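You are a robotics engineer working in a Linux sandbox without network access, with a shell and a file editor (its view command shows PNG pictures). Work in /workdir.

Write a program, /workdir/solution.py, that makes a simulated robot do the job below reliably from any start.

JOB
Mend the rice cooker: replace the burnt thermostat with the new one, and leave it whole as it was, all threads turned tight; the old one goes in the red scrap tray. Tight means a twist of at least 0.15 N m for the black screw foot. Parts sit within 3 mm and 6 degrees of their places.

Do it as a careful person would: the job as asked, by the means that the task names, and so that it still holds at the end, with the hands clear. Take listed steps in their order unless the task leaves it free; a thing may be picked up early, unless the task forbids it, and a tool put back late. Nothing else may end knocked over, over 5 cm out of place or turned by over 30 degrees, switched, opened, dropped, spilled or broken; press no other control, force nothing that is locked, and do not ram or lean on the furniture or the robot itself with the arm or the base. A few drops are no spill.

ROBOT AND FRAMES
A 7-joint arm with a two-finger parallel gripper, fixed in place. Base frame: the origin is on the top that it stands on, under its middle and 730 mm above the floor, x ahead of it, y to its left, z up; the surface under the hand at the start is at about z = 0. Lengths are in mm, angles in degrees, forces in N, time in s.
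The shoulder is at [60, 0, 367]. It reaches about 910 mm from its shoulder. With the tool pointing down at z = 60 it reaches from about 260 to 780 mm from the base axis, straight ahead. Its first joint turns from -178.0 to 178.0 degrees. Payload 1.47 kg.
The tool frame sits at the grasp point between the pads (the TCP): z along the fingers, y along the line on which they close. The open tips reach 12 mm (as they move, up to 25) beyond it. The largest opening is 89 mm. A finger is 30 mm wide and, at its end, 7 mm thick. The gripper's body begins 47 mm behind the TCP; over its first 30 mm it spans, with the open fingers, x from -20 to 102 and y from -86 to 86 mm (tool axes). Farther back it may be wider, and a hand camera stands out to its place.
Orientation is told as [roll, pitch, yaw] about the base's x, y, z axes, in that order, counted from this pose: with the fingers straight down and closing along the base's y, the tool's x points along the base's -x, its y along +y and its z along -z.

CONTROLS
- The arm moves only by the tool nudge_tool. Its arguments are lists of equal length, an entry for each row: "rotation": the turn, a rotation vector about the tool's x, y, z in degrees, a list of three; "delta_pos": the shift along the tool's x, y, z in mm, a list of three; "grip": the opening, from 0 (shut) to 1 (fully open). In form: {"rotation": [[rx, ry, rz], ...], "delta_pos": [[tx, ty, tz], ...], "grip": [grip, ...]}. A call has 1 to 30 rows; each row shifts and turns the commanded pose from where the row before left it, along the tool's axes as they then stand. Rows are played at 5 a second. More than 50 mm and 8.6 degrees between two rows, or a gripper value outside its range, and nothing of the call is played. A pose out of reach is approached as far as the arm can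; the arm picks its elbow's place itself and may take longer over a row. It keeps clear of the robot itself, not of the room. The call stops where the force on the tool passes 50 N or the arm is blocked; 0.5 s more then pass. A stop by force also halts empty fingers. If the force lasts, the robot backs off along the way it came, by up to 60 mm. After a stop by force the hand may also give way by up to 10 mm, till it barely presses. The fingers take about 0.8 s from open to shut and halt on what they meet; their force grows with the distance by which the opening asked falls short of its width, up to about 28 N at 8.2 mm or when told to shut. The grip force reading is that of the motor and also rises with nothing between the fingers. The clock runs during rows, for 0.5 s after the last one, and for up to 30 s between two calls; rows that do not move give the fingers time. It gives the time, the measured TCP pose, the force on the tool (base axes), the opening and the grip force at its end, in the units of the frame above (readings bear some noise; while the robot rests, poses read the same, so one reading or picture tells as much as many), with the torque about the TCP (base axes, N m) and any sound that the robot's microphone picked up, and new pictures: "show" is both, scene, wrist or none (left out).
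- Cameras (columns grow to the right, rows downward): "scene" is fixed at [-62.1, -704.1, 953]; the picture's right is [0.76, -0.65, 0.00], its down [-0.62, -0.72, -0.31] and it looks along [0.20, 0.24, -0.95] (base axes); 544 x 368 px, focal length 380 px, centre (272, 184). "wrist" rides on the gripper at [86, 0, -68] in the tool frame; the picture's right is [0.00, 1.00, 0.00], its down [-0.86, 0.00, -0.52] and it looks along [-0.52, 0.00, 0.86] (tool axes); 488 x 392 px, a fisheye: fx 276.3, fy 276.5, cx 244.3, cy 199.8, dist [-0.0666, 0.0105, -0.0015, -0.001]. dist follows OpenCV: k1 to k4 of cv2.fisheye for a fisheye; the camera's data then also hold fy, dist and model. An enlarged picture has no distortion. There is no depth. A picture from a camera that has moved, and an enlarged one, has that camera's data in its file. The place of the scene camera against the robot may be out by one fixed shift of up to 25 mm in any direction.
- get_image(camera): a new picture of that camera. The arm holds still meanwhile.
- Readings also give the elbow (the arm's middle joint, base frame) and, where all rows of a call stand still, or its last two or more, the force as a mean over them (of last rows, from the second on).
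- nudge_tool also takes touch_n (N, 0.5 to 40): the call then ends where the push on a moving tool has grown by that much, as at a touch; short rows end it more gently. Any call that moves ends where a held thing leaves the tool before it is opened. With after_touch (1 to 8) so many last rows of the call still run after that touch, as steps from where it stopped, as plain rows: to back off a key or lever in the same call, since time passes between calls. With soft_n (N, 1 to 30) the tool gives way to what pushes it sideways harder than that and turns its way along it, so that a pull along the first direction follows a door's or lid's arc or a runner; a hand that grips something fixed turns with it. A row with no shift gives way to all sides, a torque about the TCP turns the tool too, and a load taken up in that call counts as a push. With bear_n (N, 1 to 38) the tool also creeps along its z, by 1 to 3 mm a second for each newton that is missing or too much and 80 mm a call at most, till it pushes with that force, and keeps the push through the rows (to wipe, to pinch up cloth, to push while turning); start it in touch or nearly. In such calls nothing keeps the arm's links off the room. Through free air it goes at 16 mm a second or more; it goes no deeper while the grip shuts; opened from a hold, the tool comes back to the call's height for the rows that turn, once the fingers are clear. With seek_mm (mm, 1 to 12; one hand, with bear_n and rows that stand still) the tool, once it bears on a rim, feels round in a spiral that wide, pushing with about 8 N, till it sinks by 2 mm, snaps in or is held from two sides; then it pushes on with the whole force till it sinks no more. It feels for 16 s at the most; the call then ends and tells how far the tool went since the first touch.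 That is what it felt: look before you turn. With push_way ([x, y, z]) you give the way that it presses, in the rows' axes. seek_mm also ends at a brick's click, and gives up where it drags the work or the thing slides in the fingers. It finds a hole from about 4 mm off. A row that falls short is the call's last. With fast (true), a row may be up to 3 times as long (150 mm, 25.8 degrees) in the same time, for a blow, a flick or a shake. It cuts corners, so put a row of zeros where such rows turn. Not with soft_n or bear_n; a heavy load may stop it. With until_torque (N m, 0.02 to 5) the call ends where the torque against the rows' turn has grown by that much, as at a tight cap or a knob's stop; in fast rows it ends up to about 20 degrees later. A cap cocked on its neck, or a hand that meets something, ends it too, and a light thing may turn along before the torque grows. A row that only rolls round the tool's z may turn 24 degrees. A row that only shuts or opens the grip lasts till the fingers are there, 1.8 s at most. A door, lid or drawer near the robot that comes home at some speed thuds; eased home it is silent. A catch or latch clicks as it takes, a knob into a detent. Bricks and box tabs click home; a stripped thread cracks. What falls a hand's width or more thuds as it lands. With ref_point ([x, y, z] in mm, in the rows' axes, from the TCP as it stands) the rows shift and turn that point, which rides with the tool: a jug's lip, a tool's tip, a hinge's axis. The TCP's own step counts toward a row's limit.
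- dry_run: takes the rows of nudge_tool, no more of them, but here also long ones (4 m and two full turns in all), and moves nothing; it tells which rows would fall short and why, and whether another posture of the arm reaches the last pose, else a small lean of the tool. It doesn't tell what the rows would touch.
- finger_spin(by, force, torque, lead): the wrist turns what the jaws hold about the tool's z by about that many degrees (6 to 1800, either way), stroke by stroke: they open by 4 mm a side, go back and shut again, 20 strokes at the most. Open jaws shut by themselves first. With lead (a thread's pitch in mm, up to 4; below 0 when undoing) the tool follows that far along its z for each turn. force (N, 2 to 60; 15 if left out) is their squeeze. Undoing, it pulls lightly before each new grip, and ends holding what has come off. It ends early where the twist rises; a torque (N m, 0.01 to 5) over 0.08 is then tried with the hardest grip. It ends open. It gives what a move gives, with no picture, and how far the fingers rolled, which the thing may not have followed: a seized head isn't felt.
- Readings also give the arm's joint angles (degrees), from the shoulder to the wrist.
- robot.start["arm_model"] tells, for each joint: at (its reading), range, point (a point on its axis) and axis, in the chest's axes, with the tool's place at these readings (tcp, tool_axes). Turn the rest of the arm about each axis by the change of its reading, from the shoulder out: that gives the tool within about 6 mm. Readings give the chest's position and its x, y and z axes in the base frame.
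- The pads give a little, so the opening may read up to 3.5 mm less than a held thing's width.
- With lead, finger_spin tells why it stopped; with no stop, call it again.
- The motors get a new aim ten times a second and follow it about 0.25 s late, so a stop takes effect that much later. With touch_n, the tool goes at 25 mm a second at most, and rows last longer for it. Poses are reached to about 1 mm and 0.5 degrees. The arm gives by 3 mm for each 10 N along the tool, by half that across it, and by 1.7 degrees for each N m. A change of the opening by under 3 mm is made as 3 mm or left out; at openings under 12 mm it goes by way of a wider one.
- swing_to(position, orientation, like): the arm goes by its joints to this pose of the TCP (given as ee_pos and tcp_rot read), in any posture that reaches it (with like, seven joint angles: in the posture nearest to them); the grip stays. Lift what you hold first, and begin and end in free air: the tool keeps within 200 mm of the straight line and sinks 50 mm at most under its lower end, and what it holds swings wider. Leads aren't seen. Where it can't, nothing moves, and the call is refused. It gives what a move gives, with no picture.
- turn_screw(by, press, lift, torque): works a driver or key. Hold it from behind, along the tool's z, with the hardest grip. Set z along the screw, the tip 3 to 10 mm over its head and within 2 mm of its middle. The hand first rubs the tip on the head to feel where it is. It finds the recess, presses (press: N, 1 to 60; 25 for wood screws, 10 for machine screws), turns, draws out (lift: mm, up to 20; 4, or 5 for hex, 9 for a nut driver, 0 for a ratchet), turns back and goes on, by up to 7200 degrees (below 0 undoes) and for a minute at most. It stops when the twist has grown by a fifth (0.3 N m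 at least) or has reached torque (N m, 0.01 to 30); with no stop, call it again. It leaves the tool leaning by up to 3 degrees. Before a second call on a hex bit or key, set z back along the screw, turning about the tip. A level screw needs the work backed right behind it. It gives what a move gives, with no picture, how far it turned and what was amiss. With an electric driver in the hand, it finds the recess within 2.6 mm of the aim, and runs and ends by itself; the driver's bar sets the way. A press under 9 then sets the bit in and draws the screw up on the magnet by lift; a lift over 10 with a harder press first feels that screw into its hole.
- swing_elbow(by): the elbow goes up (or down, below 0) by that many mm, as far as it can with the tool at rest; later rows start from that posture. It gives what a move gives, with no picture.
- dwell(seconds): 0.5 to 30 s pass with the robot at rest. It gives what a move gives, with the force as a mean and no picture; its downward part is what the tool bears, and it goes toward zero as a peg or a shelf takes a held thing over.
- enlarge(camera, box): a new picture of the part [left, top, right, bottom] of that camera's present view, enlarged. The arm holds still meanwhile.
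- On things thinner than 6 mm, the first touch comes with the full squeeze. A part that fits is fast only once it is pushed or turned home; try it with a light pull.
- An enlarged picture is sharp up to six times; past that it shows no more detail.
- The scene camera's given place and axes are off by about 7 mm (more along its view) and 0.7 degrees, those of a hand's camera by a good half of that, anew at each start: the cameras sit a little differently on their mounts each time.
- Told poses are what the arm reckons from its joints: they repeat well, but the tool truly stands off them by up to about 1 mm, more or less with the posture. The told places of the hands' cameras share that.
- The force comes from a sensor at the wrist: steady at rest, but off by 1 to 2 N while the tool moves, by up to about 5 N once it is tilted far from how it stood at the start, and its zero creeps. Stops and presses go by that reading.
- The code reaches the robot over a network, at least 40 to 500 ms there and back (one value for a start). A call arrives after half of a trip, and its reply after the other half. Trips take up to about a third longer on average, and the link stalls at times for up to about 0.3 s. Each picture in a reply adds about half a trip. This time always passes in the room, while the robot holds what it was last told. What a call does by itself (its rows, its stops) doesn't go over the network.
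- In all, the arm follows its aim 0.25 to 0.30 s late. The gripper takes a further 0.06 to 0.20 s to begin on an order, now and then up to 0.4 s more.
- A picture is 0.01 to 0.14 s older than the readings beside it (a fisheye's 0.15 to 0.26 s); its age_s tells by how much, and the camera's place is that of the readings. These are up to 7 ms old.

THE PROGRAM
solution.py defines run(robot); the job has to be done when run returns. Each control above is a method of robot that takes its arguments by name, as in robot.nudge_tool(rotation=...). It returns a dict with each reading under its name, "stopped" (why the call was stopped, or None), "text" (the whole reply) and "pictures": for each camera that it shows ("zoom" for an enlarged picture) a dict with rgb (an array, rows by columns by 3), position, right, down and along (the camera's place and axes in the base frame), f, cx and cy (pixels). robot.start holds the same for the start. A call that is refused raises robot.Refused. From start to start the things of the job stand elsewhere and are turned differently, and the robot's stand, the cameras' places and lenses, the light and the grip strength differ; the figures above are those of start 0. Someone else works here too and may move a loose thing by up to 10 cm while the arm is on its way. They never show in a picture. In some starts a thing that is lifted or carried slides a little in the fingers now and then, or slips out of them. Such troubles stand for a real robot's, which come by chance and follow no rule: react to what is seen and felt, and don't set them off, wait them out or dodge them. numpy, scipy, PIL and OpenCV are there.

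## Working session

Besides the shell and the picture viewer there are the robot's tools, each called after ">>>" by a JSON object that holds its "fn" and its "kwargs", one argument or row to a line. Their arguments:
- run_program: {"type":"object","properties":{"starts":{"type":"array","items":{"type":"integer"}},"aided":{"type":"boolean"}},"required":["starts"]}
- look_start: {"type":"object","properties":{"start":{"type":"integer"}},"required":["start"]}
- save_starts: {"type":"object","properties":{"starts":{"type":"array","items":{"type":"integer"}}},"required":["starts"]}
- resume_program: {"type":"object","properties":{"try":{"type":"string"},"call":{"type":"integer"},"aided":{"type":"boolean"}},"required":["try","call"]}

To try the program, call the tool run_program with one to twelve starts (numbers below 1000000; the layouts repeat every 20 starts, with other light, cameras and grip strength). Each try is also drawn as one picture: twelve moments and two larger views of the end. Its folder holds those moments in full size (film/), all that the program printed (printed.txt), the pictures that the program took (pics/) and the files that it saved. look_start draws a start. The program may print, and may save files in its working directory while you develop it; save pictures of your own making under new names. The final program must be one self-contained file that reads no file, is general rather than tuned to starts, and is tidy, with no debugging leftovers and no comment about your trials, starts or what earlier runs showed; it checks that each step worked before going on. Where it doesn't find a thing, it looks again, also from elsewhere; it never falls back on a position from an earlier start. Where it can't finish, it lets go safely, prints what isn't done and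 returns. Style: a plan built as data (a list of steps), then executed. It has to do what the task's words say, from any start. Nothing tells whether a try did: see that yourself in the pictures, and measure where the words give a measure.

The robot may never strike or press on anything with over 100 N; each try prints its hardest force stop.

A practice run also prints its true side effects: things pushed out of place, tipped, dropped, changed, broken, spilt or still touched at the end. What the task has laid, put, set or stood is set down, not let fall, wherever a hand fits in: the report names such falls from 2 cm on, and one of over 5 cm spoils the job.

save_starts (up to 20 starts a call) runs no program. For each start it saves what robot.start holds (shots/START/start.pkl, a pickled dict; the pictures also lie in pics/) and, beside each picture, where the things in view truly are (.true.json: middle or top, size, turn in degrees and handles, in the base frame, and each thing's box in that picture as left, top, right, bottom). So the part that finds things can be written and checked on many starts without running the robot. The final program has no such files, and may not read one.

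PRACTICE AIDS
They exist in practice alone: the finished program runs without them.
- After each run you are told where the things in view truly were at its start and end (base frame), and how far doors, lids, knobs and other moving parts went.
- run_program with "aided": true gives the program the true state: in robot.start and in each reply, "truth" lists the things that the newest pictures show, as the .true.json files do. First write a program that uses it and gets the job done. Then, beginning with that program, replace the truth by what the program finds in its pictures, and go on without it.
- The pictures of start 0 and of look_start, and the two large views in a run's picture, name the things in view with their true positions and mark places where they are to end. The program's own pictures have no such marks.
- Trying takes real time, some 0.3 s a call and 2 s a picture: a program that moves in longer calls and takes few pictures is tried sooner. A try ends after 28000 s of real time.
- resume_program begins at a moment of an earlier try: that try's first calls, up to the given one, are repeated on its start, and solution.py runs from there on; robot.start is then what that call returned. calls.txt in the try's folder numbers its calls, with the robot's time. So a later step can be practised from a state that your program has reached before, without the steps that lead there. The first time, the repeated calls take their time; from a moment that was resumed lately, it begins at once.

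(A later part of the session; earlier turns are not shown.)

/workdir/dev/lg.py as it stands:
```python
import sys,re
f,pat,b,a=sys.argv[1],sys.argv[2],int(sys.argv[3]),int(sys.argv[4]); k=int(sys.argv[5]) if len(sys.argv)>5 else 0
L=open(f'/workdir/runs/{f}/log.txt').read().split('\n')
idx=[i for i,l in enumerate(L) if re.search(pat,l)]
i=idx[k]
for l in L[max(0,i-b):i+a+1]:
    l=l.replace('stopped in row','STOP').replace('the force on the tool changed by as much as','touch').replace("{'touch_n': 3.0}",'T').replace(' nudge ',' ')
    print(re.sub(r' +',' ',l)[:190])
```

```bash
cd /workdir; python dev/lg.py 012_start15 '!! screw_on foot 2' 26 22 0 | cut -c1-185; echo; grep -E "SPOT|SEE|HOLD|!!|> " runs/012_start15/log.txt | awk '/screw_on .*foot 3/{p=1} p' | head -50 | cut -c1-170
```

```text
 > pick ['foot 2']
 #679 n1 t1190 p[510.8 38.8 87.4] r[-0.1 0.0 -69.6] F[0.8 0.2 -0.3] Tz0.01 w37.5 g0.0 j3 6 j7 -101 
 #680 n3 t1192 p[511.8 38.4 46.3] r[-0.1 0.0 -69.6] F[0.6 0.4 -0.3] Tz0.01 w37.5 g0.1 j3 5 j7 -100 
 #681 n2 t1193 p[510.8 37.7 46.7] r[-0.1 0.0 -70.4] F[0.6 0.3 -0.3] Tz0.0 w37.5 g0.1 j3 5 j7 -99 
 #682 n5 t1195 p[510.4 37.5 27.6] r[-0.1 0.0 -70.4] F[0.8 0.5 -0.5] Tz0.0 w37.5 g0.1 j3 4 j7 -99 T 
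 #683 n1 t1197 p[510.1 37.9 27.8] r[-0.1 0.0 -70.3] F[0.9 0.7 -0.2] Tz0.0 w26.8 g27.8 j3 4 j7 -98 
 #684 n4 t1198 p[509.5 37.5 180.2] r[-0.2 0.0 -70.3] F[1.3 0.4 -1.0] Tz-0.01 w26.8 g27.9 j3 8 j7 -103 
 #685 n9 t1201 p[378.1 238.7 180.1] r[0.1 0.0 -1.3] F[0.7 0.0 -0.8] Tz0.01 w26.8 g27.6 j3 26 j7 -141 
 #686 n3 t1203 p[378.4 239.1 172.8] r[0.2 0.0 -1.5] F[0.9 0.3 -0.6] Tz0.01 w26.8 g28.6 j3 25 j7 -140 
 #687 enlarge [188, 227, 292, 331]
 HOLD foot #687 share 0.80 hold [-0.11 -0.11 27.90] change [0.08 -0.11 0.10] rot [-0.2 0.8 0.0] world [378.51 239.09 144.90] yaw 18.7 lean 0.9 TRUE [378.0, 239.0, 154.0] z0 145.0 yaw -1
 > insert ['foot 2']
 #688 n2 t1205 p[378.1 238.8 153.6] r[0.2 0.0 -1.5] F[0.8 0.5 -0.4] Tz0.01 w26.8 g27.9 j3 25 j7 -138 
 #689 n13 t1207 p[378.5 239.0 149.5] r[0.2 0.0 -1.5] F[0.9 0.2 -0.1] Tz0.0 w26.8 g27.6 j3 25 j7 -138 T STOP 5: the force on the tool changed by as much a 
 #690 n3 t1208 p[378.6 238.9 149.4] r[0.1 0.0 -1.5] F[0.2 -0.4 2.1] Tz0.0 w26.8 g28.0 j3 25 j7 -138 
 #691 n12 t1212 p[378.9 238.0 148.6] r[-0.4 0.2 77.5] F[1.9 -1.7 2.1] Tz0.01 w26.8 g27.8 j3 3 j7 141 {'until_torque': 0.1} 
 #692 n2 t1213 p[378.8 238.0 148.6] r[-0.3 0.2 77.5] F[1.6 -2.3 2.7] Tz0.01 w26.8 g28.1 j3 3 j7 140 
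 #693 n3 t1215 p[378.7 239.5 150.6] r[-0.2 0.0 77.9] F[0.8 0.2 -0.5] Tz0.01 w26.8 g27.6 j3 4 j7 140 
 #694 n6 t1216 p[378.9 239.5 149.8] r[-0.2 0.0 77.9] F[0.6 0.3 -0.2] Tz0.01 w26.8 g28.2 j3 4 j7 140 T STOP 3: the force on the tool changed by as much a 
 #695 n3 t1218 p[378.3 239.0 149.6] r[-0.2 0.0 77.9] F[0.7 0.5 -0.6] Tz0.0 w26.8 g27.6 j3 4 j7 140 
 #696 n5 t1219 p[378.4 239.0 149.3] r[-0.2 0.1 77.9] F[0.3 0.3 -0.3] Tz0.01 w26.8 g27.5 j3 4 j7 140 T STOP 2: the force on the tool changed by as much a 
 #697 n3 t1220 p[378.5 239.0 149.3] r[-0.2 0.1 77.9] F[-0.3 -0.3 1.7] Tz0.01 w26.8 g27.9 j3 4 j7 140 
 #698 n1 t1222 p[378.5 238.9 149.1] r[-0.2 0.1 77.9] F[0.5 0.3 0.0] Tz0.01 w38.0 g0.2 j3 4 j7 140 
 #699 n12 t1225 p[378.8 238.6 149.1] r[0.0 -0.1 0.7] F[0.8 0.2 -0.3] Tz0.0 w38.0 g0.1 j3 26 j7 -139 
 #700 n1 t1227 p[378.8 238.6 149.0] r[0.0 -0.1 0.5] F[0.8 0.3 -0.4] Tz0.0 w16.0 g0.1 j3 26 j7 -139 
 #701 n3 t1228 p[378.8 238.6 149.1] r[0.0 -0.1 0.5] F[0.8 0.3 -0.4] Tz0.0 w16.0 g0.0 j3 26 j7 -139 
!! screw_on foot 2: the fingers didn't close on it
 > recover []
 #702 n1 t1230 p[378.8 238.6 149.0] r[0.0 -0.1 0.5] F[0.7 0.3 -0.4] Tz0.0 w16.0 g0.1 j3 26 j7 -139 
 #703 n1 t1231 p[378.8 238.6 149.1] r[0.0 -0.1 0.5] F[0.8 0.3 -0.4] Tz0.0 w24.8 g0.1 j3 26 j7 -139 
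 #704 n1 t1232 p[378.5 238.8 180.6] r[0.0 -0.1 0.5] F[0.9 0.4 -1.1] Tz0.01 w24.8 g0.1 j3 27 j7 -143 
 > screw_on ['foot 2']
 #705 n1 t1233 p[378.3 238.7 190.9] r[0.0 -0.2 0.5] F[0.8 0.5 -0.6] Tz0.0 w24.8 g0.0 j3 27 j7 -144 
 #706 n7 t1236 p[378.2 238.6 190.4] r[0.0 -0.1 -33.4] F[1.0 0.5 -0.5] Tz0.0 w24.8 g0.0 j3 27 j7 -110 
 #707 enlarge [191, 110, 436, 355]
 COOKER [430.66 267.29 89.00] yaw 89.1 lean 0.0 shares [0.97, 0.2]
 #708 enlarge [193, 169, 286, 263]
 SEE in_cooker foot #708 share 0.15 red 0.11 NO [378.23 238.18 112.37] yaw 89.1 lean 0.0 TRUE [430.0, 327.0, 122.0] z0 112.0 yaw -122.0 tilt 0
 #709 n3 t1238 p[378.2 238.5 190.4] r[0.0 -0.1 -33.4] F[0.9 0.5 -0.4] Tz0.0 w24.8 g0.1 j3 27 j7 -110 
 #710 enlarge [191, 110, 436, 355]
 COOKER [430.66 267.29 89.00] yaw 89.1 lean 0.0 shares [0.97, 0.21]
 #711 enlarge [193, 169, 287, 262]
 SEE in_cooker foot #711 share 0.17 red 0.12 NO [378.24 238.14 112.41] yaw 89.1 lean 0.0 TRUE [430.0, 327.0, 122.0] z0 112.0 yaw -122.0 tilt 0
 > hunt ['foot 2']
 #712 n4 t1242 p[377.7 237.7 330.6] r[0.0 -0.1 -33.4] F[0.5 -0.2 0.0] Tz0.02 w24.8 g0.0 j3 24 j7 -116 
 #713 n4 t1243 p[378.8 238.3 330.1] r[0.0 -0.1 -23.5] F[0.8 0.1 -0.5] Tz0.0 w24.8 g0.0 j3 23 j7 -125 
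 #714 get_image 
 #715 enlarge [118, 121, 202, 205]
 SEE sight foot #715 share 0.35 red 0.11 NO [401.47 76.30 0.00] yaw 20.7 lean 0.0 TRUE [398.0, 78.0, 13.0] z0 -5.0 yaw 2.0 tilt 90

 > screw_on ['foot 3']
  SEE in_cooker foot #808 share 0.24 red 0.14 NO [481.83 236.22 111.99] yaw 89.1 lean 0.0 TRUE [378.0, 237.0, 121.0] z0 112.0 yaw -101.0 tilt 0
  SEE sight foot #812 share 0.14 red -0.00 NO [629.00 70.56 0.00] yaw -40.1 lean 0.0 TRUE [398.0, 78.0, 13.0] z0 -5.0 yaw 2.0 tilt 90
  SEE sight foot #814 share 0.24 red 0.31 NO [495.29 190.96 0.00] yaw -40.1 lean 0.0 TRUE [378.0, 237.0, 121.0] z0 112.0 yaw -101.0 tilt 0
  SEE sight foot #815 share 0.21 red 0.29 NO [501.01 197.42 0.00] yaw -40.1 lean 0.0 TRUE [378.0, 237.0, 121.0] z0 112.0 yaw -101.0 tilt 0
  SEE sight foot #816 share 0.19 red 0.64 NO [516.60 185.48 0.00] yaw -40.1 lean 0.0 TRUE [378.0, 237.0, 121.0] z0 112.0 yaw -101.0 tilt 0
 > hunt ['foot 3']
  SEE sight foot #820 share 0.41 red -0.00 NO [399.91 74.62 0.00] yaw -40.1 lean 0.0 TRUE [398.0, 78.0, 13.0] z0 -5.0 yaw 2.0 tilt 90
  SEE sight foot #821 share 0.31 red -0.02 NO [394.26 74.87 0.00] yaw -40.1 lean 0.0 TRUE [398.0, 78.0, 13.0] z0 -5.0 yaw 2.0 tilt 90
  SEE sight foot #822 share 0.23 red 0.14 NO [499.30 191.58 0.00] yaw -40.1 lean 0.0 TRUE [378.0, 237.0, 121.0] z0 112.0 yaw -101.0 tilt 0
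  SEE sight foot #825 share 0.36 red 0.03 NO [397.12 88.25 0.00] yaw -40.1 lean 0.0 TRUE [398.0, 78.0, 13.0] z0 -5.0 yaw 2.0 tilt 90
  SEE sight foot #826 share 0.36 red -0.02 NO [289.08 -128.51 0.00] yaw -40.1 lean 0.0 TRUE [398.0, 78.0, 13.0] z0 -5.0 yaw 2.0 tilt 90
  SEE sight foot #827 share 0.36 red -0.02 NO [285.96 -115.58 0.00] yaw -40.1 lean 0.0 TRUE [398.0, 78.0, 13.0] z0 -5.0 yaw 2.0 tilt 90
  SEE sight foot #831 share 0.41 red 0.00 NO [397.67 77.99 0.00] yaw -40.1 lean 0.0 TRUE [398.0, 78.0, 13.0] z0 -5.0 yaw 2.0 tilt 90
  SEE sight foot #832 share 0.34 red 0.56 NO [377.91 181.82 0.00] yaw -40.1 lean 0.0 TRUE [378.0, 237.0, 121.0] z0 112.0 yaw -101.0 tilt 0
  SEE sight foot #833 share 0.32 red 0.16 NO [361.39 193.98 0.00] yaw -40.1 lean 0.0 TRUE [378.0, 237.0, 121.0] z0 112.0 yaw -101.0 tilt 0
  SEE sight foot #836 share 0.38 red 0.07 NO [500.00 190.58 0.00] yaw -40.1 lean 0.0 TRUE [378.0, 237.0, 121.0] z0 112.0 yaw -101.0 tilt 0
  SEE sight foot #837 share 0.36 red 0.05 NO [499.57 190.50 0.00] yaw -40.1 lean 0.0 TRUE [378.0, 237.0, 121.0] z0 112.0 yaw -101.0 tilt 0
  SEE sight foot #838 share 0.31 red 0.03 NO [363.21 190.41 0.00] yaw -40.1 lean 0.0 TRUE [378.0, 237.0, 121.0] z0 112.0 yaw -101.0 tilt 0
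  SEE sight foot #841 share 0.37 red 0.19 NO [399.75 85.98 0.00] yaw -40.1 lean 0.0 TRUE [398.0, 78.0, 13.0] z0 -5.0 yaw 2.0 tilt 90
  SEE sight foot #842 share 0.35 red 0.04 NO [405.37 88.71 0.00] yaw -40.1 lean 0.0 TRUE [398.0, 78.0, 13.0] z0 -5.0 yaw 2.0 tilt 90
  SEE sight foot #843 share 0.32 red -0.07 NO [608.84 -109.52 0.00] yaw -40.1 lean 0.0 TRUE [398.0, 78.0, 13.0] z0 -5.0 yaw 2.0 tilt 90
  SEE sight foot #846 share 0.33 red 0.08 NO [400.09 75.50 0.00] yaw -40.1 lean 0.0 TRUE [398.0, 78.0, 13.0] z0 -5.0 yaw 2.0 tilt 90
  SEE sight foot #847 share 0.37 red 0.09 NO [400.05 74.59 0.00] yaw -40.1 lean 0.0 TRUE [398.0, 78.0, 13.0] z0 -5.0 yaw 2.0 tilt 90
  SEE sight foot #848 share 0.28 red 0.03 NO [351.64 193.52 0.00] yaw -40.1 lean 0.0 TRUE [378.0, 237.0, 121.0] z0 112.0 yaw -101.0 tilt 0
  SEE sight foot #851 share 0.35 red 0.03 NO [395.92 91.09 0.00] yaw -40.1 lean 0.0 TRUE [398.0, 78.0, 13.0] z0 -5.0 yaw 2.0 tilt 90
  SEE sight foot #852 share 0.34 red 0.18 NO [356.78 196.03 0.00] yaw -40.1 lean 0.0 TRUE [378.0, 237.0, 121.0] z0 112.0 yaw -101.0 tilt 0
  SEE sight foot #853 share 0.36 red 0.28 NO [176.08 431.29 0.00] yaw -40.1 lean 0.0 TRUE [430.0, 327.0, 122.0] z0 112.0 yaw -122.0 tilt 0
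  SEE sight foot #856 share 0.31 red 0.30 NO [180.53 430.90 0.00] yaw -40.1 lean 0.0 TRUE [430.0, 327.0, 122.0] z0 112.0 yaw -122.0 tilt 0
  SEE sight foot #857 share 0.24 red 0.25 NO [152.31 199.97 0.00] yaw -40.1 lean 0.0 TRUE [378.0, 237.0, 121.0] z0 112.0 yaw -101.0 tilt 0
  SEE sight foot #858 share 0.23 red 1.63 NO [77.63 356.05 0.00] yaw -40.1 lean 0.0 TRUE [378.0, 237.0, 121.0] z0 112.0 yaw -101.0 tilt 0
  SEE sight foot #861 share 0.32 red -0.01 NO [397.33 77.91 0.00] yaw -40.1 lean 0.0 TRUE [398.0, 78.0, 13.0] z0 -5.0 yaw 2.0 tilt 90
  SEE sight foot #862 share 0.36 red 0.13 NO [361.56 194.48 0.00] yaw -40.1 lean 0.0 TRUE [378.0, 237.0, 121.0] z0 112.0 yaw -101.0 tilt 0
  SEE sight foot #863 share 0.33 red 0.56 NO [378.83 182.51 0.00] yaw -40.1 lean 0.0 TRUE [378.0, 237.0, 121.0] z0 112.0 yaw -101.0 tilt 0
  SEE sight foot #866 share 0.34 red 0.01 NO [397.20 77.17 0.00] yaw -40.1 lean 0.0 TRUE [398.0, 78.0, 13.0] z0 -5.0 yaw 2.0 tilt 90
  SEE sight foot #867 share 0.33 red 0.05 NO [506.66 203.75 0.00] yaw -40.1 lean 0.0 TRUE [378.0, 237.0, 121.0] z0 112.0 yaw -101.0 tilt 0
  SEE sight foot #868 share 0.28 red 0.05 NO [500.77 198.83 0.00] yaw -40.1 lean 0.0 TRUE [378.0, 237.0, 121.0] z0 112.0 yaw -101.0 tilt 0
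  SEE sight foot #871 share 0.44 red 0.14 NO [400.03 71.31 0.00] yaw -40.1 lean 0.0 TRUE [398.0, 78.0, 13.0] z0 -5.0 yaw 2.0 tilt 90
  SEE sight foot #872 share 0.29 red 0.08 NO [506.27 332.59 0.00] yaw -40.1 lean 0.0 TRUE [430.0, 327.0, 122.0] z0 112.0 yaw -122.0 tilt 0
  SEE sight foot #873 share 0.33 red 0.22 NO [392.59 126.41 0.00] yaw -40.1 lean 0.0 TRUE [398.0, 78.0, 13.0] z0 -5.0 yaw 2.0 tilt 90
  SEE sight foot #876 share 0.33 red 0.04 NO [321.27 164.88 0.00] yaw -40.1 lean 0.0 TRUE [378.0, 237.0, 121.0] z0 112.0 yaw -101.0 tilt 0
  SEE sight foot #877 share 0.27 red 0.07 NO [361.33 342.57 0.00] yaw -40.1 lean 0.0 TRUE [430.0, 327.0, 122.0] z0 112.0 yaw -122.0 tilt 0
  SEE sight foot #878 share 0.32 red 0.26 NO [150.79 198.01 0.00] yaw -40.1 lean 0.0 TRUE [378.0, 237.0, 121.0] z0 112.0 yaw -101.0 tilt 0
  SEE sight foot #881 share 0.33 red 0.02 NO [403.94 78.06 0.00] yaw -40.1 lean 0.0 TRUE [398.0, 78.0, 13.0] z0 -5.0 yaw 2.0 tilt 90
  SEE sight foot #882 share 0.41 red -0.00 NO [397.58 73.94 0.00] yaw -40.1 lean 0.0 TRUE [398.0, 78.0, 13.0] z0 -5.0 yaw 2.0 tilt 90
  SEE sight foot #883 share 0.25 red 0.05 NO [494.81 192.48 0.00] yaw -40.1 lean 0.0 TRUE [378.0, 237.0, 121.0] z0 112.0 yaw -101.0 tilt 0
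  SEE sight foot #886 share 0.34 red 0.09 NO [396.06 74.89 0.00] yaw -40.1 lean 0.0 TRUE [398.0, 78.0, 13.0] z0 -5.0 yaw 2.0 tilt 90
  SEE sight foot #887 share 0.23 red 0.03 NO [504.42 199.48 0.00] yaw -40.1 lean 0.0 TRUE [378.0, 237.0, 121.0] z0 112.0 yaw -101.0 tilt 0
  SEE sight foot #888 share 0.28 red 0.02 NO [504.15 199.28 0.00] yaw -40.1 lean 0.0 TRUE [378.0, 237.0, 121.0] z0 112.0 yaw -101.0 tilt 0
  SEE sight foot #891 share 0.41 red 0.34 NO [397.85 72.53 0.00] yaw -40.1 lean 0.0 TRUE [398.0, 78.0, 13.0] z0 -5.0 yaw 2.0 tilt 90
```

```bash
cd /workdir; for s in 2 11 15; do for k in $(seq 0 12); do python dev/lg.py 012_start$s "> insert .*foot" 1 11 $k 2>/dev/null | sed -E 's/r\[[^]]*\] //; s/ j3.*(STOP.{3}|until|$)/ \1/; s/ t[0-9]+ / /' | cut -c1-150 | grep -v insert; done; done | head -120
```

```text
 HOLD foot #582 share 0.85 hold [0.33 0.05 27.05] change [0.04 0.05 -0.45] rot [0.0 0.5 0.0] world [325.65 -231.27 144.35] yaw -30.6 lean 0.5 TRUE [32
 #583 n2 p[325.8 -231.6 152.1] F[0.4 0.4 -0.4] Tz0.01 w26.6 g27.6 
 #584 n2 p[327.2 -231.1 153.3] F[0.3 0.3 -0.4] Tz0.01 w26.6 g27.7 
 #585 n13 p[327.3 -231.3 147.9] F[0.5 0.1 -0.3] Tz0.01 w26.6 g27.8 
 #586 n3 p[327.3 -231.3 147.9] F[0.4 0.3 -0.1] Tz0.01 w26.6 g28.0 
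 #587 n9 p[327.3 -231.3 147.9] F[0.4 0.2 0.0] Tz0.01 w26.6 g27.4 
 #588 n3 p[327.3 -231.3 147.8] F[-0.4 0.9 2.4] Tz0.01 w26.6 g27.8 
 #589 n12 p[327.3 -230.5 144.8] F[-0.6 3.4 -1.4] Tz0.01 w26.6 g27.9 
 #590 n2 p[327.3 -230.5 144.9] F[-0.3 3.1 -1.5] Tz0.02 w26.6 g28.3 
 #591 n3 p[327.2 -230.5 144.9] F[1.4 2.6 -7.6] Tz0.02 w26.6 g27.8 
 #592 n1 p[327.2 -230.5 144.9] F[-1.6 5.3 0.2] Tz0.03 w26.6 g27.8 
 #593 n1 p[327.3 -230.6 144.9] F[0.3 0.8 -0.3] Tz0.01 w37.7 g0.0 
 HOLD foot #677 share 0.89 hold [0.05 -0.28 27.57] change [0.24 -0.28 -0.03] rot [-0.1 0.5 0.0] world [237.09 -176.43 145.03] yaw -71.8 lean 0.3 TRUE 
 #678 n2 p[237.6 -176.4 153.3] F[0.7 0.4 -0.3] Tz0.02 w27.4 g27.6 
 #679 n2 p[238.0 -178.4 153.3] F[0.7 0.5 -0.2] Tz0.02 w27.4 g28.3 
 #680 n13 p[237.5 -178.3 148.3] F[0.4 0.6 -0.3] Tz0.02 w27.4 g28.1 
 #681 n3 p[237.8 -178.5 148.3] F[-0.4 1.4 3.2] Tz0.01 w27.4 g27.5 
 #682 n12 p[236.5 -178.1 145.3] F[-4.0 0.8 -0.6] Tz0.03 w26.6 g28.1 
 #683 n2 p[236.5 -178.1 145.3] F[-3.9 1.0 -0.8] Tz-0.01 w26.6 g27.9 
 #684 n3 p[236.6 -178.1 145.3] F[-2.1 -1.3 -6.8] Tz0.04 w26.6 g28.0 
 #685 n1 p[236.6 -178.1 145.3] F[-5.1 1.8 2.7] Tz0.02 w26.6 g27.6 
 #686 n1 p[236.6 -178.1 145.3] F[0.5 0.6 -0.0] Tz0.01 w38.1 g0.1 
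 #687 n11 p[238.3 -178.3 144.9] F[0.7 0.4 0.0] Tz0.01 w38.1 g0.1 
 #688 n1 p[236.9 -178.2 144.5] F[-1.6 0.2 0.9] Tz0.01 w28.1 g27.3 
 HOLD foot #770 share 0.85 hold [0.12 -0.02 27.65] change [0.37 -0.02 0.15] rot [0.0 0.4 0.0] world [235.90 -281.41 145.55] yaw 33.3 lean 0.7 TRUE [23
 #771 n2 p[235.9 -282.5 154.1] F[0.8 0.6 0.0] Tz0.02 w27.8 g27.9 
 #772 n13 p[236.9 -281.6 145.8] F[1.2 0.6 0.7] Tz0.02 w27.4 g27.7 
 #773 n3 p[237.0 -281.5 145.8] F[1.2 0.6 0.5] Tz0.0 w27.4 g27.9 
 #774 n7 p[237.0 -281.5 145.7] F[1.5 0.8 0.5] Tz0.01 w27.4 g27.8 
 #775 n3 p[237.0 -281.5 145.7] F[4.7 2.7 0.3] Tz-0.08 w27.4 g27.9 
 #776 n7 p[237.0 -281.6 145.7] F[1.6 1.1 0.7] Tz-0.08 w27.4 g27.4 
 #777 n3 p[237.0 -281.6 145.7] F[4.0 3.9 3.2] Tz-0.14 w27.4 g28.1 
 #778 n12 p[236.7 -282.1 145.0] F[1.4 1.6 3.5] Tz0.04 w27.4 g27.5 
 #779 n2 p[236.7 -282.1 145.0] F[1.4 1.9 3.7] Tz0.0 w27.4 g28.2 
 #780 n3 p[236.7 -282.0 145.0] F[3.4 -1.2 -4.8] Tz0.0 w26.6 g28.1 
 #781 n1 p[236.7 -282.0 145.0] F[1.5 0.8 0.0] Tz0.0 w26.6 g28.0 
 HOLD foot #611 share 0.87 hold [0.23 -0.13 27.10] change [0.35 -0.13 -0.50] rot [0.0 0.3 -0.0] world [606.76 272.35 145.60] yaw 40.2 lean 0.6 TRUE [6
 #612 n2 p[607.5 272.5 153.2] F[0.0 0.0 0.6] Tz0.03 w27.9 g27.7 
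 #613 n13 p[607.2 271.9 145.4] F[0.2 -0.6 1.1] Tz0.02 w27.9 g27.3 
 #614 n3 p[607.2 271.9 145.4] F[0.1 -0.2 0.9] Tz0.02 w27.9 g27.8 
 #615 n8 p[607.1 271.9 145.4] F[0.5 -0.4 1.2] Tz0.03 w27.9 g28.1 
 #616 n3 p[607.1 271.9 145.4] F[0.7 -1.8 2.7] Tz0.05 w27.9 g27.5 
 #617 n11 p[607.2 272.2 144.8] F[-1.7 -2.9 4.9] Tz0.05 w27.9 g28.2 
 #618 n2 p[607.2 272.2 144.8] F[-1.4 -2.8 4.9] Tz0.05 w27.9 g27.6 
 #619 n3 p[607.2 272.1 144.8] F[4.7 0.7 -2.9] Tz0.03 w27.9 g28.2 
 #620 n1 p[607.2 272.2 144.8] F[0.4 -2.8 2.6] Tz0.05 w27.9 g27.2 
 #621 n1 p[607.0 272.7 144.3] F[0.6 -0.7 1.2] Tz0.03 w38.1 g0.1 
 #622 n12 p[607.2 272.8 144.9] F[0.1 0.1 0.5] Tz0.03 w38.1 g0.1 
 HOLD foot #689 share 0.86 hold [0.13 0.00 27.25] change [0.16 0.00 -0.45] rot [0.0 0.2 0.0] world [533.09 199.71 144.95] yaw 64.9 lean 0.3 TRUE [533.
 #690 n2 p[532.8 198.9 152.2] F[0.3 -0.2 0.9] Tz0.03 w26.7 g28.1 
 #691 n2 p[534.2 199.6 153.5] F[-0.1 0.0 0.5] Tz0.03 w26.7 g28.1 
 #692 n2 p[534.5 199.7 153.7] F[0.0 -0.1 0.6] Tz0.02 w26.7 g27.3 
 #693 n2 p[532.6 199.7 152.5] F[0.0 -0.1 0.8] Tz0.03 w26.7 g28.3 
 #694 n2 p[533.4 198.9 153.5] F[-0.2 -0.2 0.6] Tz0.03 w26.7 g27.9 
 #695 n13 p[533.7 198.7 145.8] F[-0.2 -0.4 0.9] Tz0.04 w26.7 g28.2 
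 #696 n3 p[533.7 198.7 145.8] F[-2.0 -3.1 3.9] Tz0.06 w26.7 g28.1 
 #697 n11 p[533.8 198.7 145.0] F[-1.1 -3.5 4.4] Tz0.05 w26.7 g27.6 
 #698 n2 p[533.8 198.7 145.0] F[-1.4 -3.5 4.4] Tz0.05 w26.7 g28.0 
 #699 n3 p[533.8 198.7 145.0] F[2.3 -1.8 -2.2] Tz0.05 w26.7 g27.8 
 #700 n1 p[533.8 198.7 145.0] F[0.1 -2.8 1.9] Tz0.05 w26.7 g27.8 
 HOLD foot #764 share 0.83 hold [0.49 0.14 27.34] change [0.35 0.14 -0.36] rot [0.1 0.3 -0.0] world [633.96 172.84 144.26] yaw 10.2 lean 0.9 TRUE [634
 #765 n2 p[634.6 172.5 152.5] F[0.3 0.0 0.8] Tz0.02 w26.7 g28.1 
 #766 n2 p[634.8 172.6 153.7] F[0.1 0.2 0.7] Tz0.03 w26.7 g27.8 
 #767 n2 p[633.1 172.6 152.5] F[0.3 0.0 0.6] Tz0.03 w26.7 g27.7 
 #768 n2 p[634.6 172.3 153.3] F[0.2 -0.1 0.8] Tz0.03 w26.7 g28.1 
 #769 n2 p[634.6 172.4 153.1] F[0.3 -0.2 0.7] Tz0.03 w26.7 g27.7 
 #770 n13 p[634.6 172.5 148.1] F[0.2 -0.1 0.7] Tz0.03 w26.7 g28.1 
 #771 n3 p[634.6 172.5 148.0] F[0.2 -0.1 0.9] Tz0.03 w26.7 g27.8 
 #772 n9 p[634.5 171.7 145.7] F[0.1 -0.3 0.8] Tz0.02 w26.7 g28.1 
 #773 n3 p[634.5 171.7 145.7] F[2.3 -1.2 0.5] Tz0.04 w26.7 g27.7 
 #774 n8 p[634.5 171.7 145.7] F[1.0 -0.8 1.1] Tz0.01 w26.7 g27.7 
 #775 n3 p[634.5 171.8 145.7] F[1.6 -2.0 2.5] Tz0.03 w26.7 g27.5 
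 HOLD foot #611 share 0.76 hold [-0.04 -0.15 27.84] change [0.09 -0.15 -0.46] rot [-0.0 0.6 0.0] world [431.80 328.21 145.66] yaw 24.6 lean 0.6 TRUE [
 #612 n2 p[431.7 329.1 153.2] F[0.9 0.1 -0.9] Tz0.01 w26.8 g27.9 
 #613 n2 p[431.5 328.7 154.6] F[1.1 0.1 -0.8] Tz0.02 w26.8 g27.7 
 #614 n2 p[431.3 327.2 153.6] F[0.8 0.2 -0.7] Tz0.01 w26.8 g28.0 
 #615 n2 p[431.4 328.5 154.3] F[0.8 0.1 -0.6] Tz0.01 w26.8 g27.9 
 #616 n2 p[430.7 327.9 153.2] F[1.0 0.2 -0.7] Tz0.01 w26.8 g27.7 
 #617 n13 p[430.6 328.1 148.9] F[0.9 0.1 -0.2] Tz0.02 w26.8 g28.5 
 #618 n3 p[430.7 328.1 148.9] F[0.7 0.0 -0.5] Tz0.01 w26.8 g27.7 
 #619 n9 p[430.6 328.0 148.7] F[0.7 0.0 -0.5] Tz0.02 w26.8 g27.5 
 #620 n3 p[430.6 328.0 148.7] F[0.1 -0.7 1.6] Tz0.01 w26.8 g28.0 
 #621 n12 p[430.4 326.9 145.7] F[-0.3 -3.8 -2.8] Tz0.03 w26.5 g27.8 
 #622 n2 p[430.4 327.0 145.7] F[-0.4 -3.9 -2.7] Tz0.0 w26.5 g28.2 
 HOLD foot #687 share 0.80 hold [-0.11 -0.11 27.90] change [0.08 -0.11 0.10] rot [-0.2 0.8 0.0] world [378.51 239.09 144.90] yaw 18.7 lean 0.9 TRUE [3
 #688 n2 p[378.1 238.8 153.6] F[0.8 0.5 -0.4] Tz0.01 w26.8 g27.9 
 #689 n13 p[378.5 239.0 149.5] F[0.9 0.2 -0.1] Tz0.0 w26.8 g27.6 
 #690 n3 p[378.6 238.9 149.4] F[0.2 -0.4 2.1] Tz0.0 w26.8 g28.0 
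 #691 n12 p[378.9 238.0 148.6] F[1.9 -1.7 2.1] Tz0.01 w26.8 g27.8 
 #692 n2 p[378.8 238.0 148.6] F[1.6 -2.3 2.7] Tz0.01 w26.8 g28.1 
 #693 n3 p[378.7 239.5 150.6] F[0.8 0.2 -0.5] Tz0.01 w26.8 g27.6 
 #694 n6 p[378.9 239.5 149.8] F[0.6 0.3 -0.2] Tz0.01 w26.8 g28.2 
 #695 n3 p[378.3 239.0 149.6] F[0.7 0.5 -0.6] Tz0.0 w26.8 g27.6 
 #696 n5 p[378.4 239.0 149.3] F[0.3 0.3 -0.3] Tz0.01 w26.8 g27.5 
 #697 n3 p[378.5 239.0 149.3] F[-0.3 -0.3 1.7] Tz0.01 w26.8 g27.9 
 #698 n1 p[378.5 238.9 149.1] F[0.5 0.3 0.0] Tz0.01 w38.0 g0.2 
 HOLD foot #736 share 0.79 hold [0.04 -0.11 28.18] change [0.10 -0.11 0.17] rot [-0.2 0.7 0.0] world [377.76 237.24 145.53] yaw 159.2 lean 1.1 TRUE [3
 #737 n2 p[378.6 237.1 154.7] F[0.6 0.1 -0.5] Tz0.0 w27.5 g28.4 
 #738 n2 p[378.2 238.5 154.4] F[0.9 0.5 -0.5] Tz0.0 w27.5 g27.9 
 #739 n13 p[378.3 237.2 146.6] F[2.5 -1.7 -0.1] Tz-0.01 w27.5 g27.8 
 #740 n3 p[378.3 237.2 146.6] F[2.6 -1.8 -0.1] Tz-0.02 w27.5 g28.0 
 #741 n8 p[378.3 237.2 146.6] F[1.3 -0.3 0.2] Tz-0.02 w27.5 g28.2 
 #742 n3 p[378.3 237.2 146.6] F[1.6 -2.6 2.8] Tz0.0 w27.5 g28.2 
 #743 n12 p[378.4 237.0 145.5] F[0.9 -4.7 3.3] Tz0.03 w27.5 g27.9 
 #744 n2 p[378.5 237.1 145.6] F[1.1 -4.8 3.4] Tz0.0 w27.5 g27.8 
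 #745 n3 p[378.6 237.0 145.5] F[3.2 -1.3 -4.2] Tz-0.03 w27.5 g28.6 
 #746 n1 p[378.5 237.0 145.5] F[1.7 -2.6 2.4] Tz-0.02 w27.5 g27.8 
 #747 n1 p[378.5 237.0 145.4] F[1.0 0.2 -0.3] Tz0.0 w37.5 g0.1 
 HOLD foot #1264 share 0.40 hold [-0.33 -0.23 28.06] change [-0.24 -0.23 -0.04] rot [-0.0 0.7 0.0] world [482.47 235.10 145.64] yaw -135.9 lean 1.4 TR
 #1265 n2 p[482.2 235.6 155.4] F[0.7 -0.1 -1.1] Tz0.03 w26.5 g28.2 
 #1266 n2 p[481.3 236.6 153.9] F[0.6 -0.3 -1.1] Tz0.02 w26.5 g27.9 
 #1267 n2 p[482.1 235.7 153.8] F[0.6 -0.3 -1.0] Tz0.02 w26.5 g27.9 
 #1268 n2 p[480.8 235.6 154.7] F[0.9 0.0 -0.8] Tz0.03 w26.5 g28.2 
 #1269 n2 p[481.8 236.5 153.8] F[0.6 0.0 -1.0] Tz0.02 w26.5 g27.9 
 #1270 n13 p[481.6 236.1 150.2] F[0.4 0.1 -0.2] Tz0.02 w26.5 g28.6 
 #1271 n3 p[482.0 236.1 150.2] F[0.3 -0.2 1.4] Tz0.02 w26.5 g28.3 
 #1272 n14 p[481.9 236.4 150.0] F[-1.0 -0.9 3.3] Tz0.02 w26.5 g27.9 
 #1273 n2 p[482.1 236.5 150.0] F[-0.5 -0.6 3.2] Tz0.01 w26.5 g28.4 
 #1274 n3 p[481.8 236.5 150.9] F[0.7 0.1 -1.1] Tz0.01 w26.5 g27.9 
 #1275 n6 p[481.9 236.4 149.9] F[0.6 -0.1 -0.7] Tz0.02 w26.5 g27.5 
```

```bash
cd /workdir; grep -n -i "foot\|spin" runs/009_start0/printed.txt | cut -c1-190 | head -50
```

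```text
28:nudge_tool spin t 540.7 p [278.1, -379.7, 190.3] r [-0.1, 0.2, -90.1] F [0.2, 0.0, -0.2] T [-0.01, 0.03, 0.0] w 27.6 gf 26.2 stop 
32:      T black screw foot [276.0, -382.0, 131.0] -36.0 1 [121.0, 140.0]
33:      T black screw foot [151.0, -601.0, 10.0] 134.0 0 [0.0, 19.0]
34:      T black screw foot [90.0, -570.0, 10.0] 144.0 0 [0.0, 19.0]
36:nudge_tool spin t 550.0 p [276.9, -379.9, 146.5] r [0.1, 0.0, -53.5] F [0.4, 0.6, -0.4] T [-0.01, -0.01, -0.01] w 27.6 gf 25.5 stop 
37:      T black screw foot [277.0, -380.0, 127.0] 3.0 0 [118.0, 137.0]
38:      T black screw foot [151.0, -601.0, 10.0] 134.0 0 [0.0, 19.0]
39:      T black screw foot [90.0, -570.0, 10.0] 144.0 0 [0.0, 19.0]
43:nudge_tool spin t 557.0 p [277.2, -379.7, 146.9] r [-0.1, 0.2, -115.3] F [0.0, 0.1, 0.3] T [-0.02, 0.0, 0.01] w 39.5 gf 0.1 stop 
45:nudge_tool spin t 561.6 p [277.2, -380.2, 146.1] r [0.0, -0.1, -55.4] F [1.6, 0.5, 2.1] T [-0.03, 0.12, 0.02] w 26.8 gf 24.0 stop 
46:      T black screw foot [277.0, -380.0, 126.0] 62.0 0 [117.0, 136.0]
47:      T black screw foot [151.0, -601.0, 10.0] 134.0 0 [0.0, 19.0]
48:      T black screw foot [90.0, -570.0, 10.0] 144.0 0 [0.0, 19.0]
52:nudge_tool spin t 568.8 p [276.7, -380.2, 145.6] r [-0.1, 0.0, -115.7] F [0.1, 0.1, 0.0] T [-0.03, 0.01, 0.02] w 40.1 gf 0.1 stop 
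54:nudge_tool spin t 573.3 p [277.3, -380.6, 145.2] r [0.0, -0.2, -54.7] F [2.1, -1.2, 0.9] T [-0.12, -0.07, 0.03] w 27.9 gf 25.5 stop 
56:nudge_tool spin t 577.7 p [276.5, -379.6, 143.9] r [-0.2, -0.1, -115.4] F [0.3, 0.0, 0.0] T [-0.01, 0.03, 0.0] w 40.1 gf 0.0 stop 
58:nudge_tool spin t 582.7 p [277.4, -380.6, 143.6] r [0.0, -0.2, -54.3] F [1.8, -1.4, 2.2] T [-0.02, -0.02, 0.03] w 27.2 gf 22.8 stop 
60:nudge_tool spin t 587.3 p [276.5, -380.8, 142.9] r [-0.2, -0.1, -115.4] F [0.0, 0.0, -0.1] T [-0.02, -0.01, 0.0] w 40.5 gf 0.0 stop 
62:nudge_tool spin t 592.2 p [277.5, -380.6, 142.2] r [0.1, -0.2, -54.0] F [1.6, -1.7, 0.1] T [-0.13, -0.11, -0.02] w 27.2 gf 24.4 stop 
64:nudge_tool spin t 597.0 p [277.2, -380.1, 141.8] r [0.0, -0.1, -115.7] F [0.2, 0.2, 0.2] T [-0.04, 0.03, 0.0] w 40.1 gf 0.0 stop 
66:nudge_tool spin t 601.9 p [277.0, -380.1, 141.0] r [0.0, -0.1, -54.3] F [0.8, 0.0, 2.0] T [-0.05, -0.03, 0.03] w 27.9 gf 24.8 stop 
68:nudge_tool spin t 606.5 p [277.5, -380.3, 140.7] r [-0.1, -0.1, -116.0] F [-0.1, 0.1, -0.2] T [-0.03, -0.01, 0.0] w 40.1 gf 0.1 stop 
70:nudge_tool spin t 611.5 p [277.1, -379.8, 139.5] r [-0.1, -0.1, -54.2] F [0.6, 1.3, 2.6] T [-0.09, -0.1, 0.03] w 26.4 gf 27.3 stop 
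72:nudge_tool spin t 615.9 p [277.2, -379.7, 139.1] r [0.0, 0.0, -115.5] F [0.2, -0.1, 0.1] T [-0.01, 0.03, 0.0] w 39.5 gf 0.1 stop 
74:nudge_tool spin t 620.5 p [276.8, -380.2, 138.6] r [-0.1, -0.1, -27.9] F [-0.1, 1.8, 0.7] T [-0.01, 0.04, -0.07] w 27.2 gf 24.2 stop stopped in row 13: the torque grew by the amount asked
89:nudge_tool spin t 623.4 p [277.8, -380.2, 138.4] r [-0.1, 0.1, 81.8] F [0.2, 0.0, -0.1] T [-0.01, 0.03, 0.0] w 40.1 gf 0.1 stop 
105:      T black screw foot [277.0, -380.0, 122.0] 84.0 0 [112.0, 131.0]
106:      T black screw foot [151.0, -601.0, 10.0] 134.0 0 [0.0, 19.0]
107:      T black screw foot [90.0, -570.0, 10.0] 144.0 0 [0.0, 19.0]
```

```bash
cd /workdir; python dev/lg.py 012_start0 '!! put_in new thermostat: it slipped' 9 45 0 | cut -c1-185; echo; python dev/lg.py 012_start11 '!! take_off foot 2' 9 14 0 | cut -c1-185
```

```text
 #462 n3 t682 p[86.1 -629.4 52.0] r[-0.3 -0.2 160.5] F[0.5 0.5 0.0] Tz0.01 w50.7 g0.0 j3 -11 j7 -75 
 #463 n2 t683 p[86.1 -631.2 52.1] r[-0.2 -0.2 160.5] F[0.2 0.3 -0.1] Tz0.01 w50.7 g0.0 j3 -11 j7 -75 
 #464 n2 t684 p[86.4 -630.1 52.5] r[0.4 0.1 160.5] F[0.3 0.0 0.2] Tz0.01 w50.7 g0.2 j3 -10 j7 -75 
 #465 n2 t685 p[85.5 -630.9 52.5] r[-0.1 0.3 160.5] F[0.2 0.0 0.0] Tz0.01 w50.7 g0.0 j3 -10 j7 -76 
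 #466 n2 t686 p[86.2 -630.2 52.6] r[-0.2 -0.2 160.5] F[0.2 0.2 -0.3] Tz0.0 w50.7 g0.2 j3 -11 j7 -75 
 #467 n5 t688 p[86.4 -630.1 34.2] r[-0.2 -0.2 160.5] F[0.2 0.1 -0.2] Tz0.0 w50.7 g0.1 j3 -10 j7 -75 T 
 #468 n1 t689 p[86.4 -630.1 34.4] r[-0.2 -0.2 160.5] F[0.2 0.2 -0.0] Tz0.0 w39.5 g28.0 j3 -10 j7 -75 
 #469 n4 t691 p[86.9 -629.7 182.4] r[0.0 -0.1 160.5] F[0.1 -0.1 -0.2] Tz0.01 w27.6 g0.0 j3 -13 j7 -74 STOP 4: the held thing left the tool; the commande 
 #470 n4 t692 p[87.0 -629.9 182.7] r[0.0 -0.1 160.5] F[0.5 -0.2 -0.1] Tz0.01 w27.6 g0.2 j3 -13 j7 -74 
!! put_in new thermostat: it slipped out of the fingers
 > recover []
 #471 n1 t693 p[87.0 -629.9 182.7] r[0.0 -0.1 160.5] F[0.6 -0.2 -0.1] Tz0.01 w27.6 g0.1 j3 -13 j7 -74 
 #472 n1 t694 p[87.0 -629.9 182.6] r[0.0 -0.1 160.5] F[0.6 -0.2 -0.2] Tz0.01 w36.9 g0.1 j3 -13 j7 -74 
 #473 n1 t695 p[87.2 -629.9 183.7] r[0.1 -0.1 160.5] F[0.6 0.2 -0.2] Tz0.0 w36.9 g0.1 j3 -13 j7 -74 
 > put_in ['new thermostat']
 #474 n1 t696 p[87.1 -629.6 189.9] r[0.1 -0.1 160.5] F[0.2 0.2 -0.1] Tz0.01 w36.9 g0.1 j3 -13 j7 -74 
 #475 n11 t699 p[218.2 -380.7 190.1] r[0.1 0.0 90.5] F[0.3 0.4 -0.0] Tz0.01 w36.9 g0.0 j3 -22 j7 21 
 #476 enlarge [109, 45, 394, 330]
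 COOKER [217.71 -380.86 89.00] yaw 0.5 lean 0.0 shares [0.07, 0.86]
 #477 enlarge [203, 122, 298, 217]
 SEE in_cooker new #477 share 0.28 red 0.07 NO [217.72 -380.85 63.82] yaw 160.2 lean 0.3 TRUE [45.0, -624.0, 14.0] z0 0.0 yaw -42.0 tilt 0
 SEATED False [-247.82 133.01 -64.00] yaw -40.0 lean 0.0
 #478 n1 t701 p[218.1 -380.9 190.0] r[0.1 0.0 90.5] F[0.3 -0.1 -0.0] Tz0.01 w50.7 g0.0 j3 -22 j7 21 
 #479 n8 t703 p[87.5 -629.3 180.0] r[-0.2 -0.4 70.5] F[0.1 0.6 0.3] Tz0.01 w50.7 g0.0 j3 -25 j7 10 
 #480 n5 t705 p[86.9 -629.7 93.8] r[0.0 -0.1 70.4] F[0.2 -0.3 -0.4] Tz0.02 w50.7 g0.0 j3 -22 j7 9 
 #481 enlarge [185, 127, 316, 258]
 SEE sight new #481 share 0.21 red 0.01 NO [82.49 -625.52 0.00] yaw 131.2 lean 0.0 TRUE [45.0, -624.0, 14.0] z0 0.0 yaw -42.0 tilt 0
 #482 get_image 
 #483 enlarge [259, 120, 379, 239]
 SEE sight new #483 share 0.90 red 0.03 ok [45.61 -625.78 0.00] yaw 138.3 lean 0.0 TRUE [45.0, -624.0, 14.0] z0 0.0 yaw -42.0 tilt 0
 #484 n1 t707 p[86.9 -629.7 94.0] r[0.0 -0.1 70.4] F[0.3 -0.1 0.1] Tz0.01 w50.7 g0.0 j3 -22 j7 9 
 #485 n3 t708 p[87.5 -629.5 180.1] r[0.0 -0.1 70.4] F[0.0 0.3 -0.3] Tz0.0 w50.7 g0.0 j3 -25 j7 11 
 #486 n11 t711 p[45.8 -625.5 180.0] r[0.1 -0.2 158.5] F[0.3 0.3 0.0] Tz0.0 w50.7 g0.2 j3 -10 j7 -74 
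 #487 n5 t713 p[45.7 -625.2 94.1] r[0.1 -0.2 158.3] F[0.2 0.0 -0.5] Tz0.01 w50.7 g0.1 j3 -9 j7 -75 
 #488 enlarge [186, 127, 317, 257]
 SEE sight new #488 share 0.88 red -0.02 ok [45.60 -625.09 0.00] yaw 138.1 lean 0.0 TRUE [45.0, -624.0, 14.0] z0 0.0 yaw -42.0 tilt 0
 > pick ['new thermostat']
 #489 n1 t714 p[45.7 -625.3 94.4] r[0.1 -0.2 158.3] F[0.2 0.2 -0.1] Tz0.0 w50.7 g0.0 j3 -9 j7 -75 
 #490 n3 t715 p[45.7 -624.7 52.8] r[0.1 -0.2 158.3] F[0.0 0.1 -0.2] Tz0.0 w50.7 g0.1 j3 -8 j7 -75 
 #491 n5 t717 p[45.9 -625.1 34.4] r[0.1 -0.2 158.3] F[0.4 0.1 -0.3] Tz0.01 w50.7 g0.0 j3 -8 j7 -75 T 
 #492 n1 t718 p[45.8 -625.2 34.6] r[0.2 -0.2 158.3] F[0.3 0.3 -0.2] Tz0.01 w39.5 g28.2 j3 -8 j7 -75 
 #493 n4 t720 p[46.0 -624.7 185.4] r[0.1 -0.2 158.3] F[0.5 0.0 -0.6] Tz0.02 w39.5 g28.2 j3 -10 j7 -74 
 #494 n8 t722 p[218.0 -380.7 185.1] r[-0.1 -0.1 110.7] F[0.4 0.0 -0.4] Tz0.0 w39.5 g28.1 j3 -11 j7 1 
 #495 n4 t724 p[217.4 -381.0 128.1] r[-0.1 -0.2 110.8] F[0.3 -0.1 -0.9] Tz0.0 w39.5 g27.9 j3 -11 j7 -2 
 #496 enlarge [185, 193, 321, 329]
 HOLD new #496 share 0.91 hold [-0.10 0.06 35.04] change [0.01 0.06 0.44] rot [-0.1 0.3 -0.3] world [217.32 -380.79 93.06] yaw 0.9 lean 0.3 TRUE [217.0, -380.0, 107.0] z0 94.0 yaw -90.0
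 > insert ['new thermostat']
 #497 n2 t725 p[217.5 -381.0 109.0] r[-0.1 -0.2 110.8] F[0.4 0.5 -0.6] Tz0.01 w39.5 g27.9 j3 -10 j7 -3 
 #498 n10 t728 p[218.1 -381.3 98.8] r[-0.1 -0.2 110.8] F[0.2 0.3 0.2] Tz0.0 w39.5 g27.7 j3 -10 j7 -4 T STOP 10: the force on the tool changed by as much 
 #499 n3 t729 p[218.2 -381.3 98.8] r[-0.1 -0.2 110.8] F[0.3 0.2 0.1] Tz0.01 w39.5 g27.7 j3 -10 j7 -4 
 #500 n3 t730 p[217.9 -381.1 98.8] r[0.0 -0.1 110.8] F[0.2 0.7 0.4] Tz0.01 w39.5 g27.1 j3 -10 j7 -4 T STOP 2: the force on the tool changed by as much a 
 #501 n3 t731 p[218.1 -381.2 98.8] r[0.0 -0.1 110.3] F[0.5 0.5 -0.0] Tz0.0 w39.5 g27.7 j3 -10 j7 -3 
 #502 n3 t732 p[217.9 -381.2 98.8] r[0.0 -0.1 110.3] F[-0.1 0.4 0.2] Tz0.0 w39.5 g28.1 j3 -10 j7 -3 T STOP 2: the force on the tool changed by as much a 
 #503 n3 t734 p[218.1 -381.3 98.8] r[0.0 -0.1 110.3] F[-0.0 0.5 0.0] Tz0.0 w39.5 g27.7 j3 -10 j7 -3 
 #504 n3 t734 p[218.1 -381.3 98.8] r[0.0 -0.1 110.3] F[0.0 0.5 0.0] Tz0.0 w39.5 g27.7 j3 -10 j7 -3 T STOP 2: the force on the tool changed by as much a 

 #179 n12 t316 p[534.4 198.2 153.7] r[0.0 0.0 -22.8] F[-0.6 -1.5 0.0] Tz0.01 w26.7 g28.3 j3 26 j7 -123 
 #180 n2 t318 p[534.4 198.2 153.7] r[0.0 0.0 -22.8] F[-0.3 -1.1 0.2] Tz0.05 w26.7 g28.3 j3 26 j7 -123 
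 #181 n3 t319 p[534.4 198.2 153.7] r[0.0 0.0 -22.8] F[1.9 0.1 -4.7] Tz0.05 w26.7 g27.6 j3 26 j7 -123 
 #182 n1 t320 p[534.3 198.2 153.7] r[0.0 0.0 -22.8] F[2.2 0.4 -7.8] Tz0.05 w26.7 g27.7 j3 26 j7 -123 
 #183 n1 t322 p[534.5 198.3 153.8] r[0.0 0.0 -22.8] F[-0.4 -0.8 0.1] Tz0.03 w37.5 g0.0 j3 26 j7 -123 
 #184 n12 t326 p[533.9 199.0 156.8] r[0.2 -0.2 71.3] F[0.0 -0.2 0.3] Tz0.03 w37.5 g0.0 j3 -18 j7 123 
 #185 n1 t327 p[534.1 199.0 156.8] r[0.5 -0.1 71.4] F[0.2 -0.4 0.4] Tz0.04 w26.1 g25.9 j3 -18 j7 123 
 #186 n12 t331 p[535.0 201.0 161.9] r[0.4 0.2 -38.5] F[-0.5 -0.8 1.3] Tz0.02 w15.6 g0.2 j3 24 j7 -109 STOP 12: the held thing left the tool; the command 
 #187 n4 t332 p[534.9 201.0 161.9] r[0.5 0.2 -38.7] F[0.2 -0.7 0.8] Tz0.03 w15.6 g0.2 j3 24 j7 -109 
!! take_off foot 2: it slipped out of the fingers
 > recover []
 #188 n1 t333 p[534.9 201.0 161.9] r[0.4 0.2 -38.7] F[0.3 -0.7 0.9] Tz0.03 w15.6 g0.1 j3 24 j7 -109 
 #189 n1 t335 p[534.8 201.0 161.7] r[0.4 0.2 -38.7] F[0.1 -0.5 0.4] Tz0.02 w24.3 g0.0 j3 24 j7 -109 
 #190 n1 t336 p[534.5 201.0 179.7] r[0.4 0.2 -38.7] F[-0.1 -0.2 0.3] Tz0.03 w24.3 g0.1 j3 25 j7 -110 
 > take_off ['foot 2']
 #191 n1 t337 p[534.5 201.2 189.2] r[-0.2 0.3 -38.7] F[0.0 -0.4 0.5] Tz0.03 w24.3 g0.1 j3 25 j7 -110 
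 #192 n4 t338 p[534.1 199.3 189.6] r[-0.2 0.1 -47.8] F[-0.0 -0.5 0.5] Tz0.03 w24.3 g0.1 j3 24 j7 -101 
 #193 enlarge [192, 104, 441, 353]
 COOKER [592.16 214.18 89.00] yaw 75.2 lean 0.0 shares [1.0, 0.2]
 #194 enlarge [194, 163, 289, 258]
 SEE in_cooker foot #194 share 0.86 red 0.01 ok [533.93 198.55 118.17] yaw 75.2 lean 0.0 TRUE [534.0, 199.0, 127.0] z0 118.0 yaw 155.0 tilt 0
 > pick ['foot 2']
 #195 n1 t341 p[534.0 199.3 189.6] r[-0.2 0.1 -47.8] F[0.1 -0.5 0.6] Tz0.02 w38.4 g0.0 j3 24 j7 -101 
 #196 n30 t348 p[534.2 198.4 190.1] r[0.0 -0.1 75.3] F[0.1 -0.4 0.3] Tz0.03 w38.4 g0.1 j3 -11 j7 124 
```

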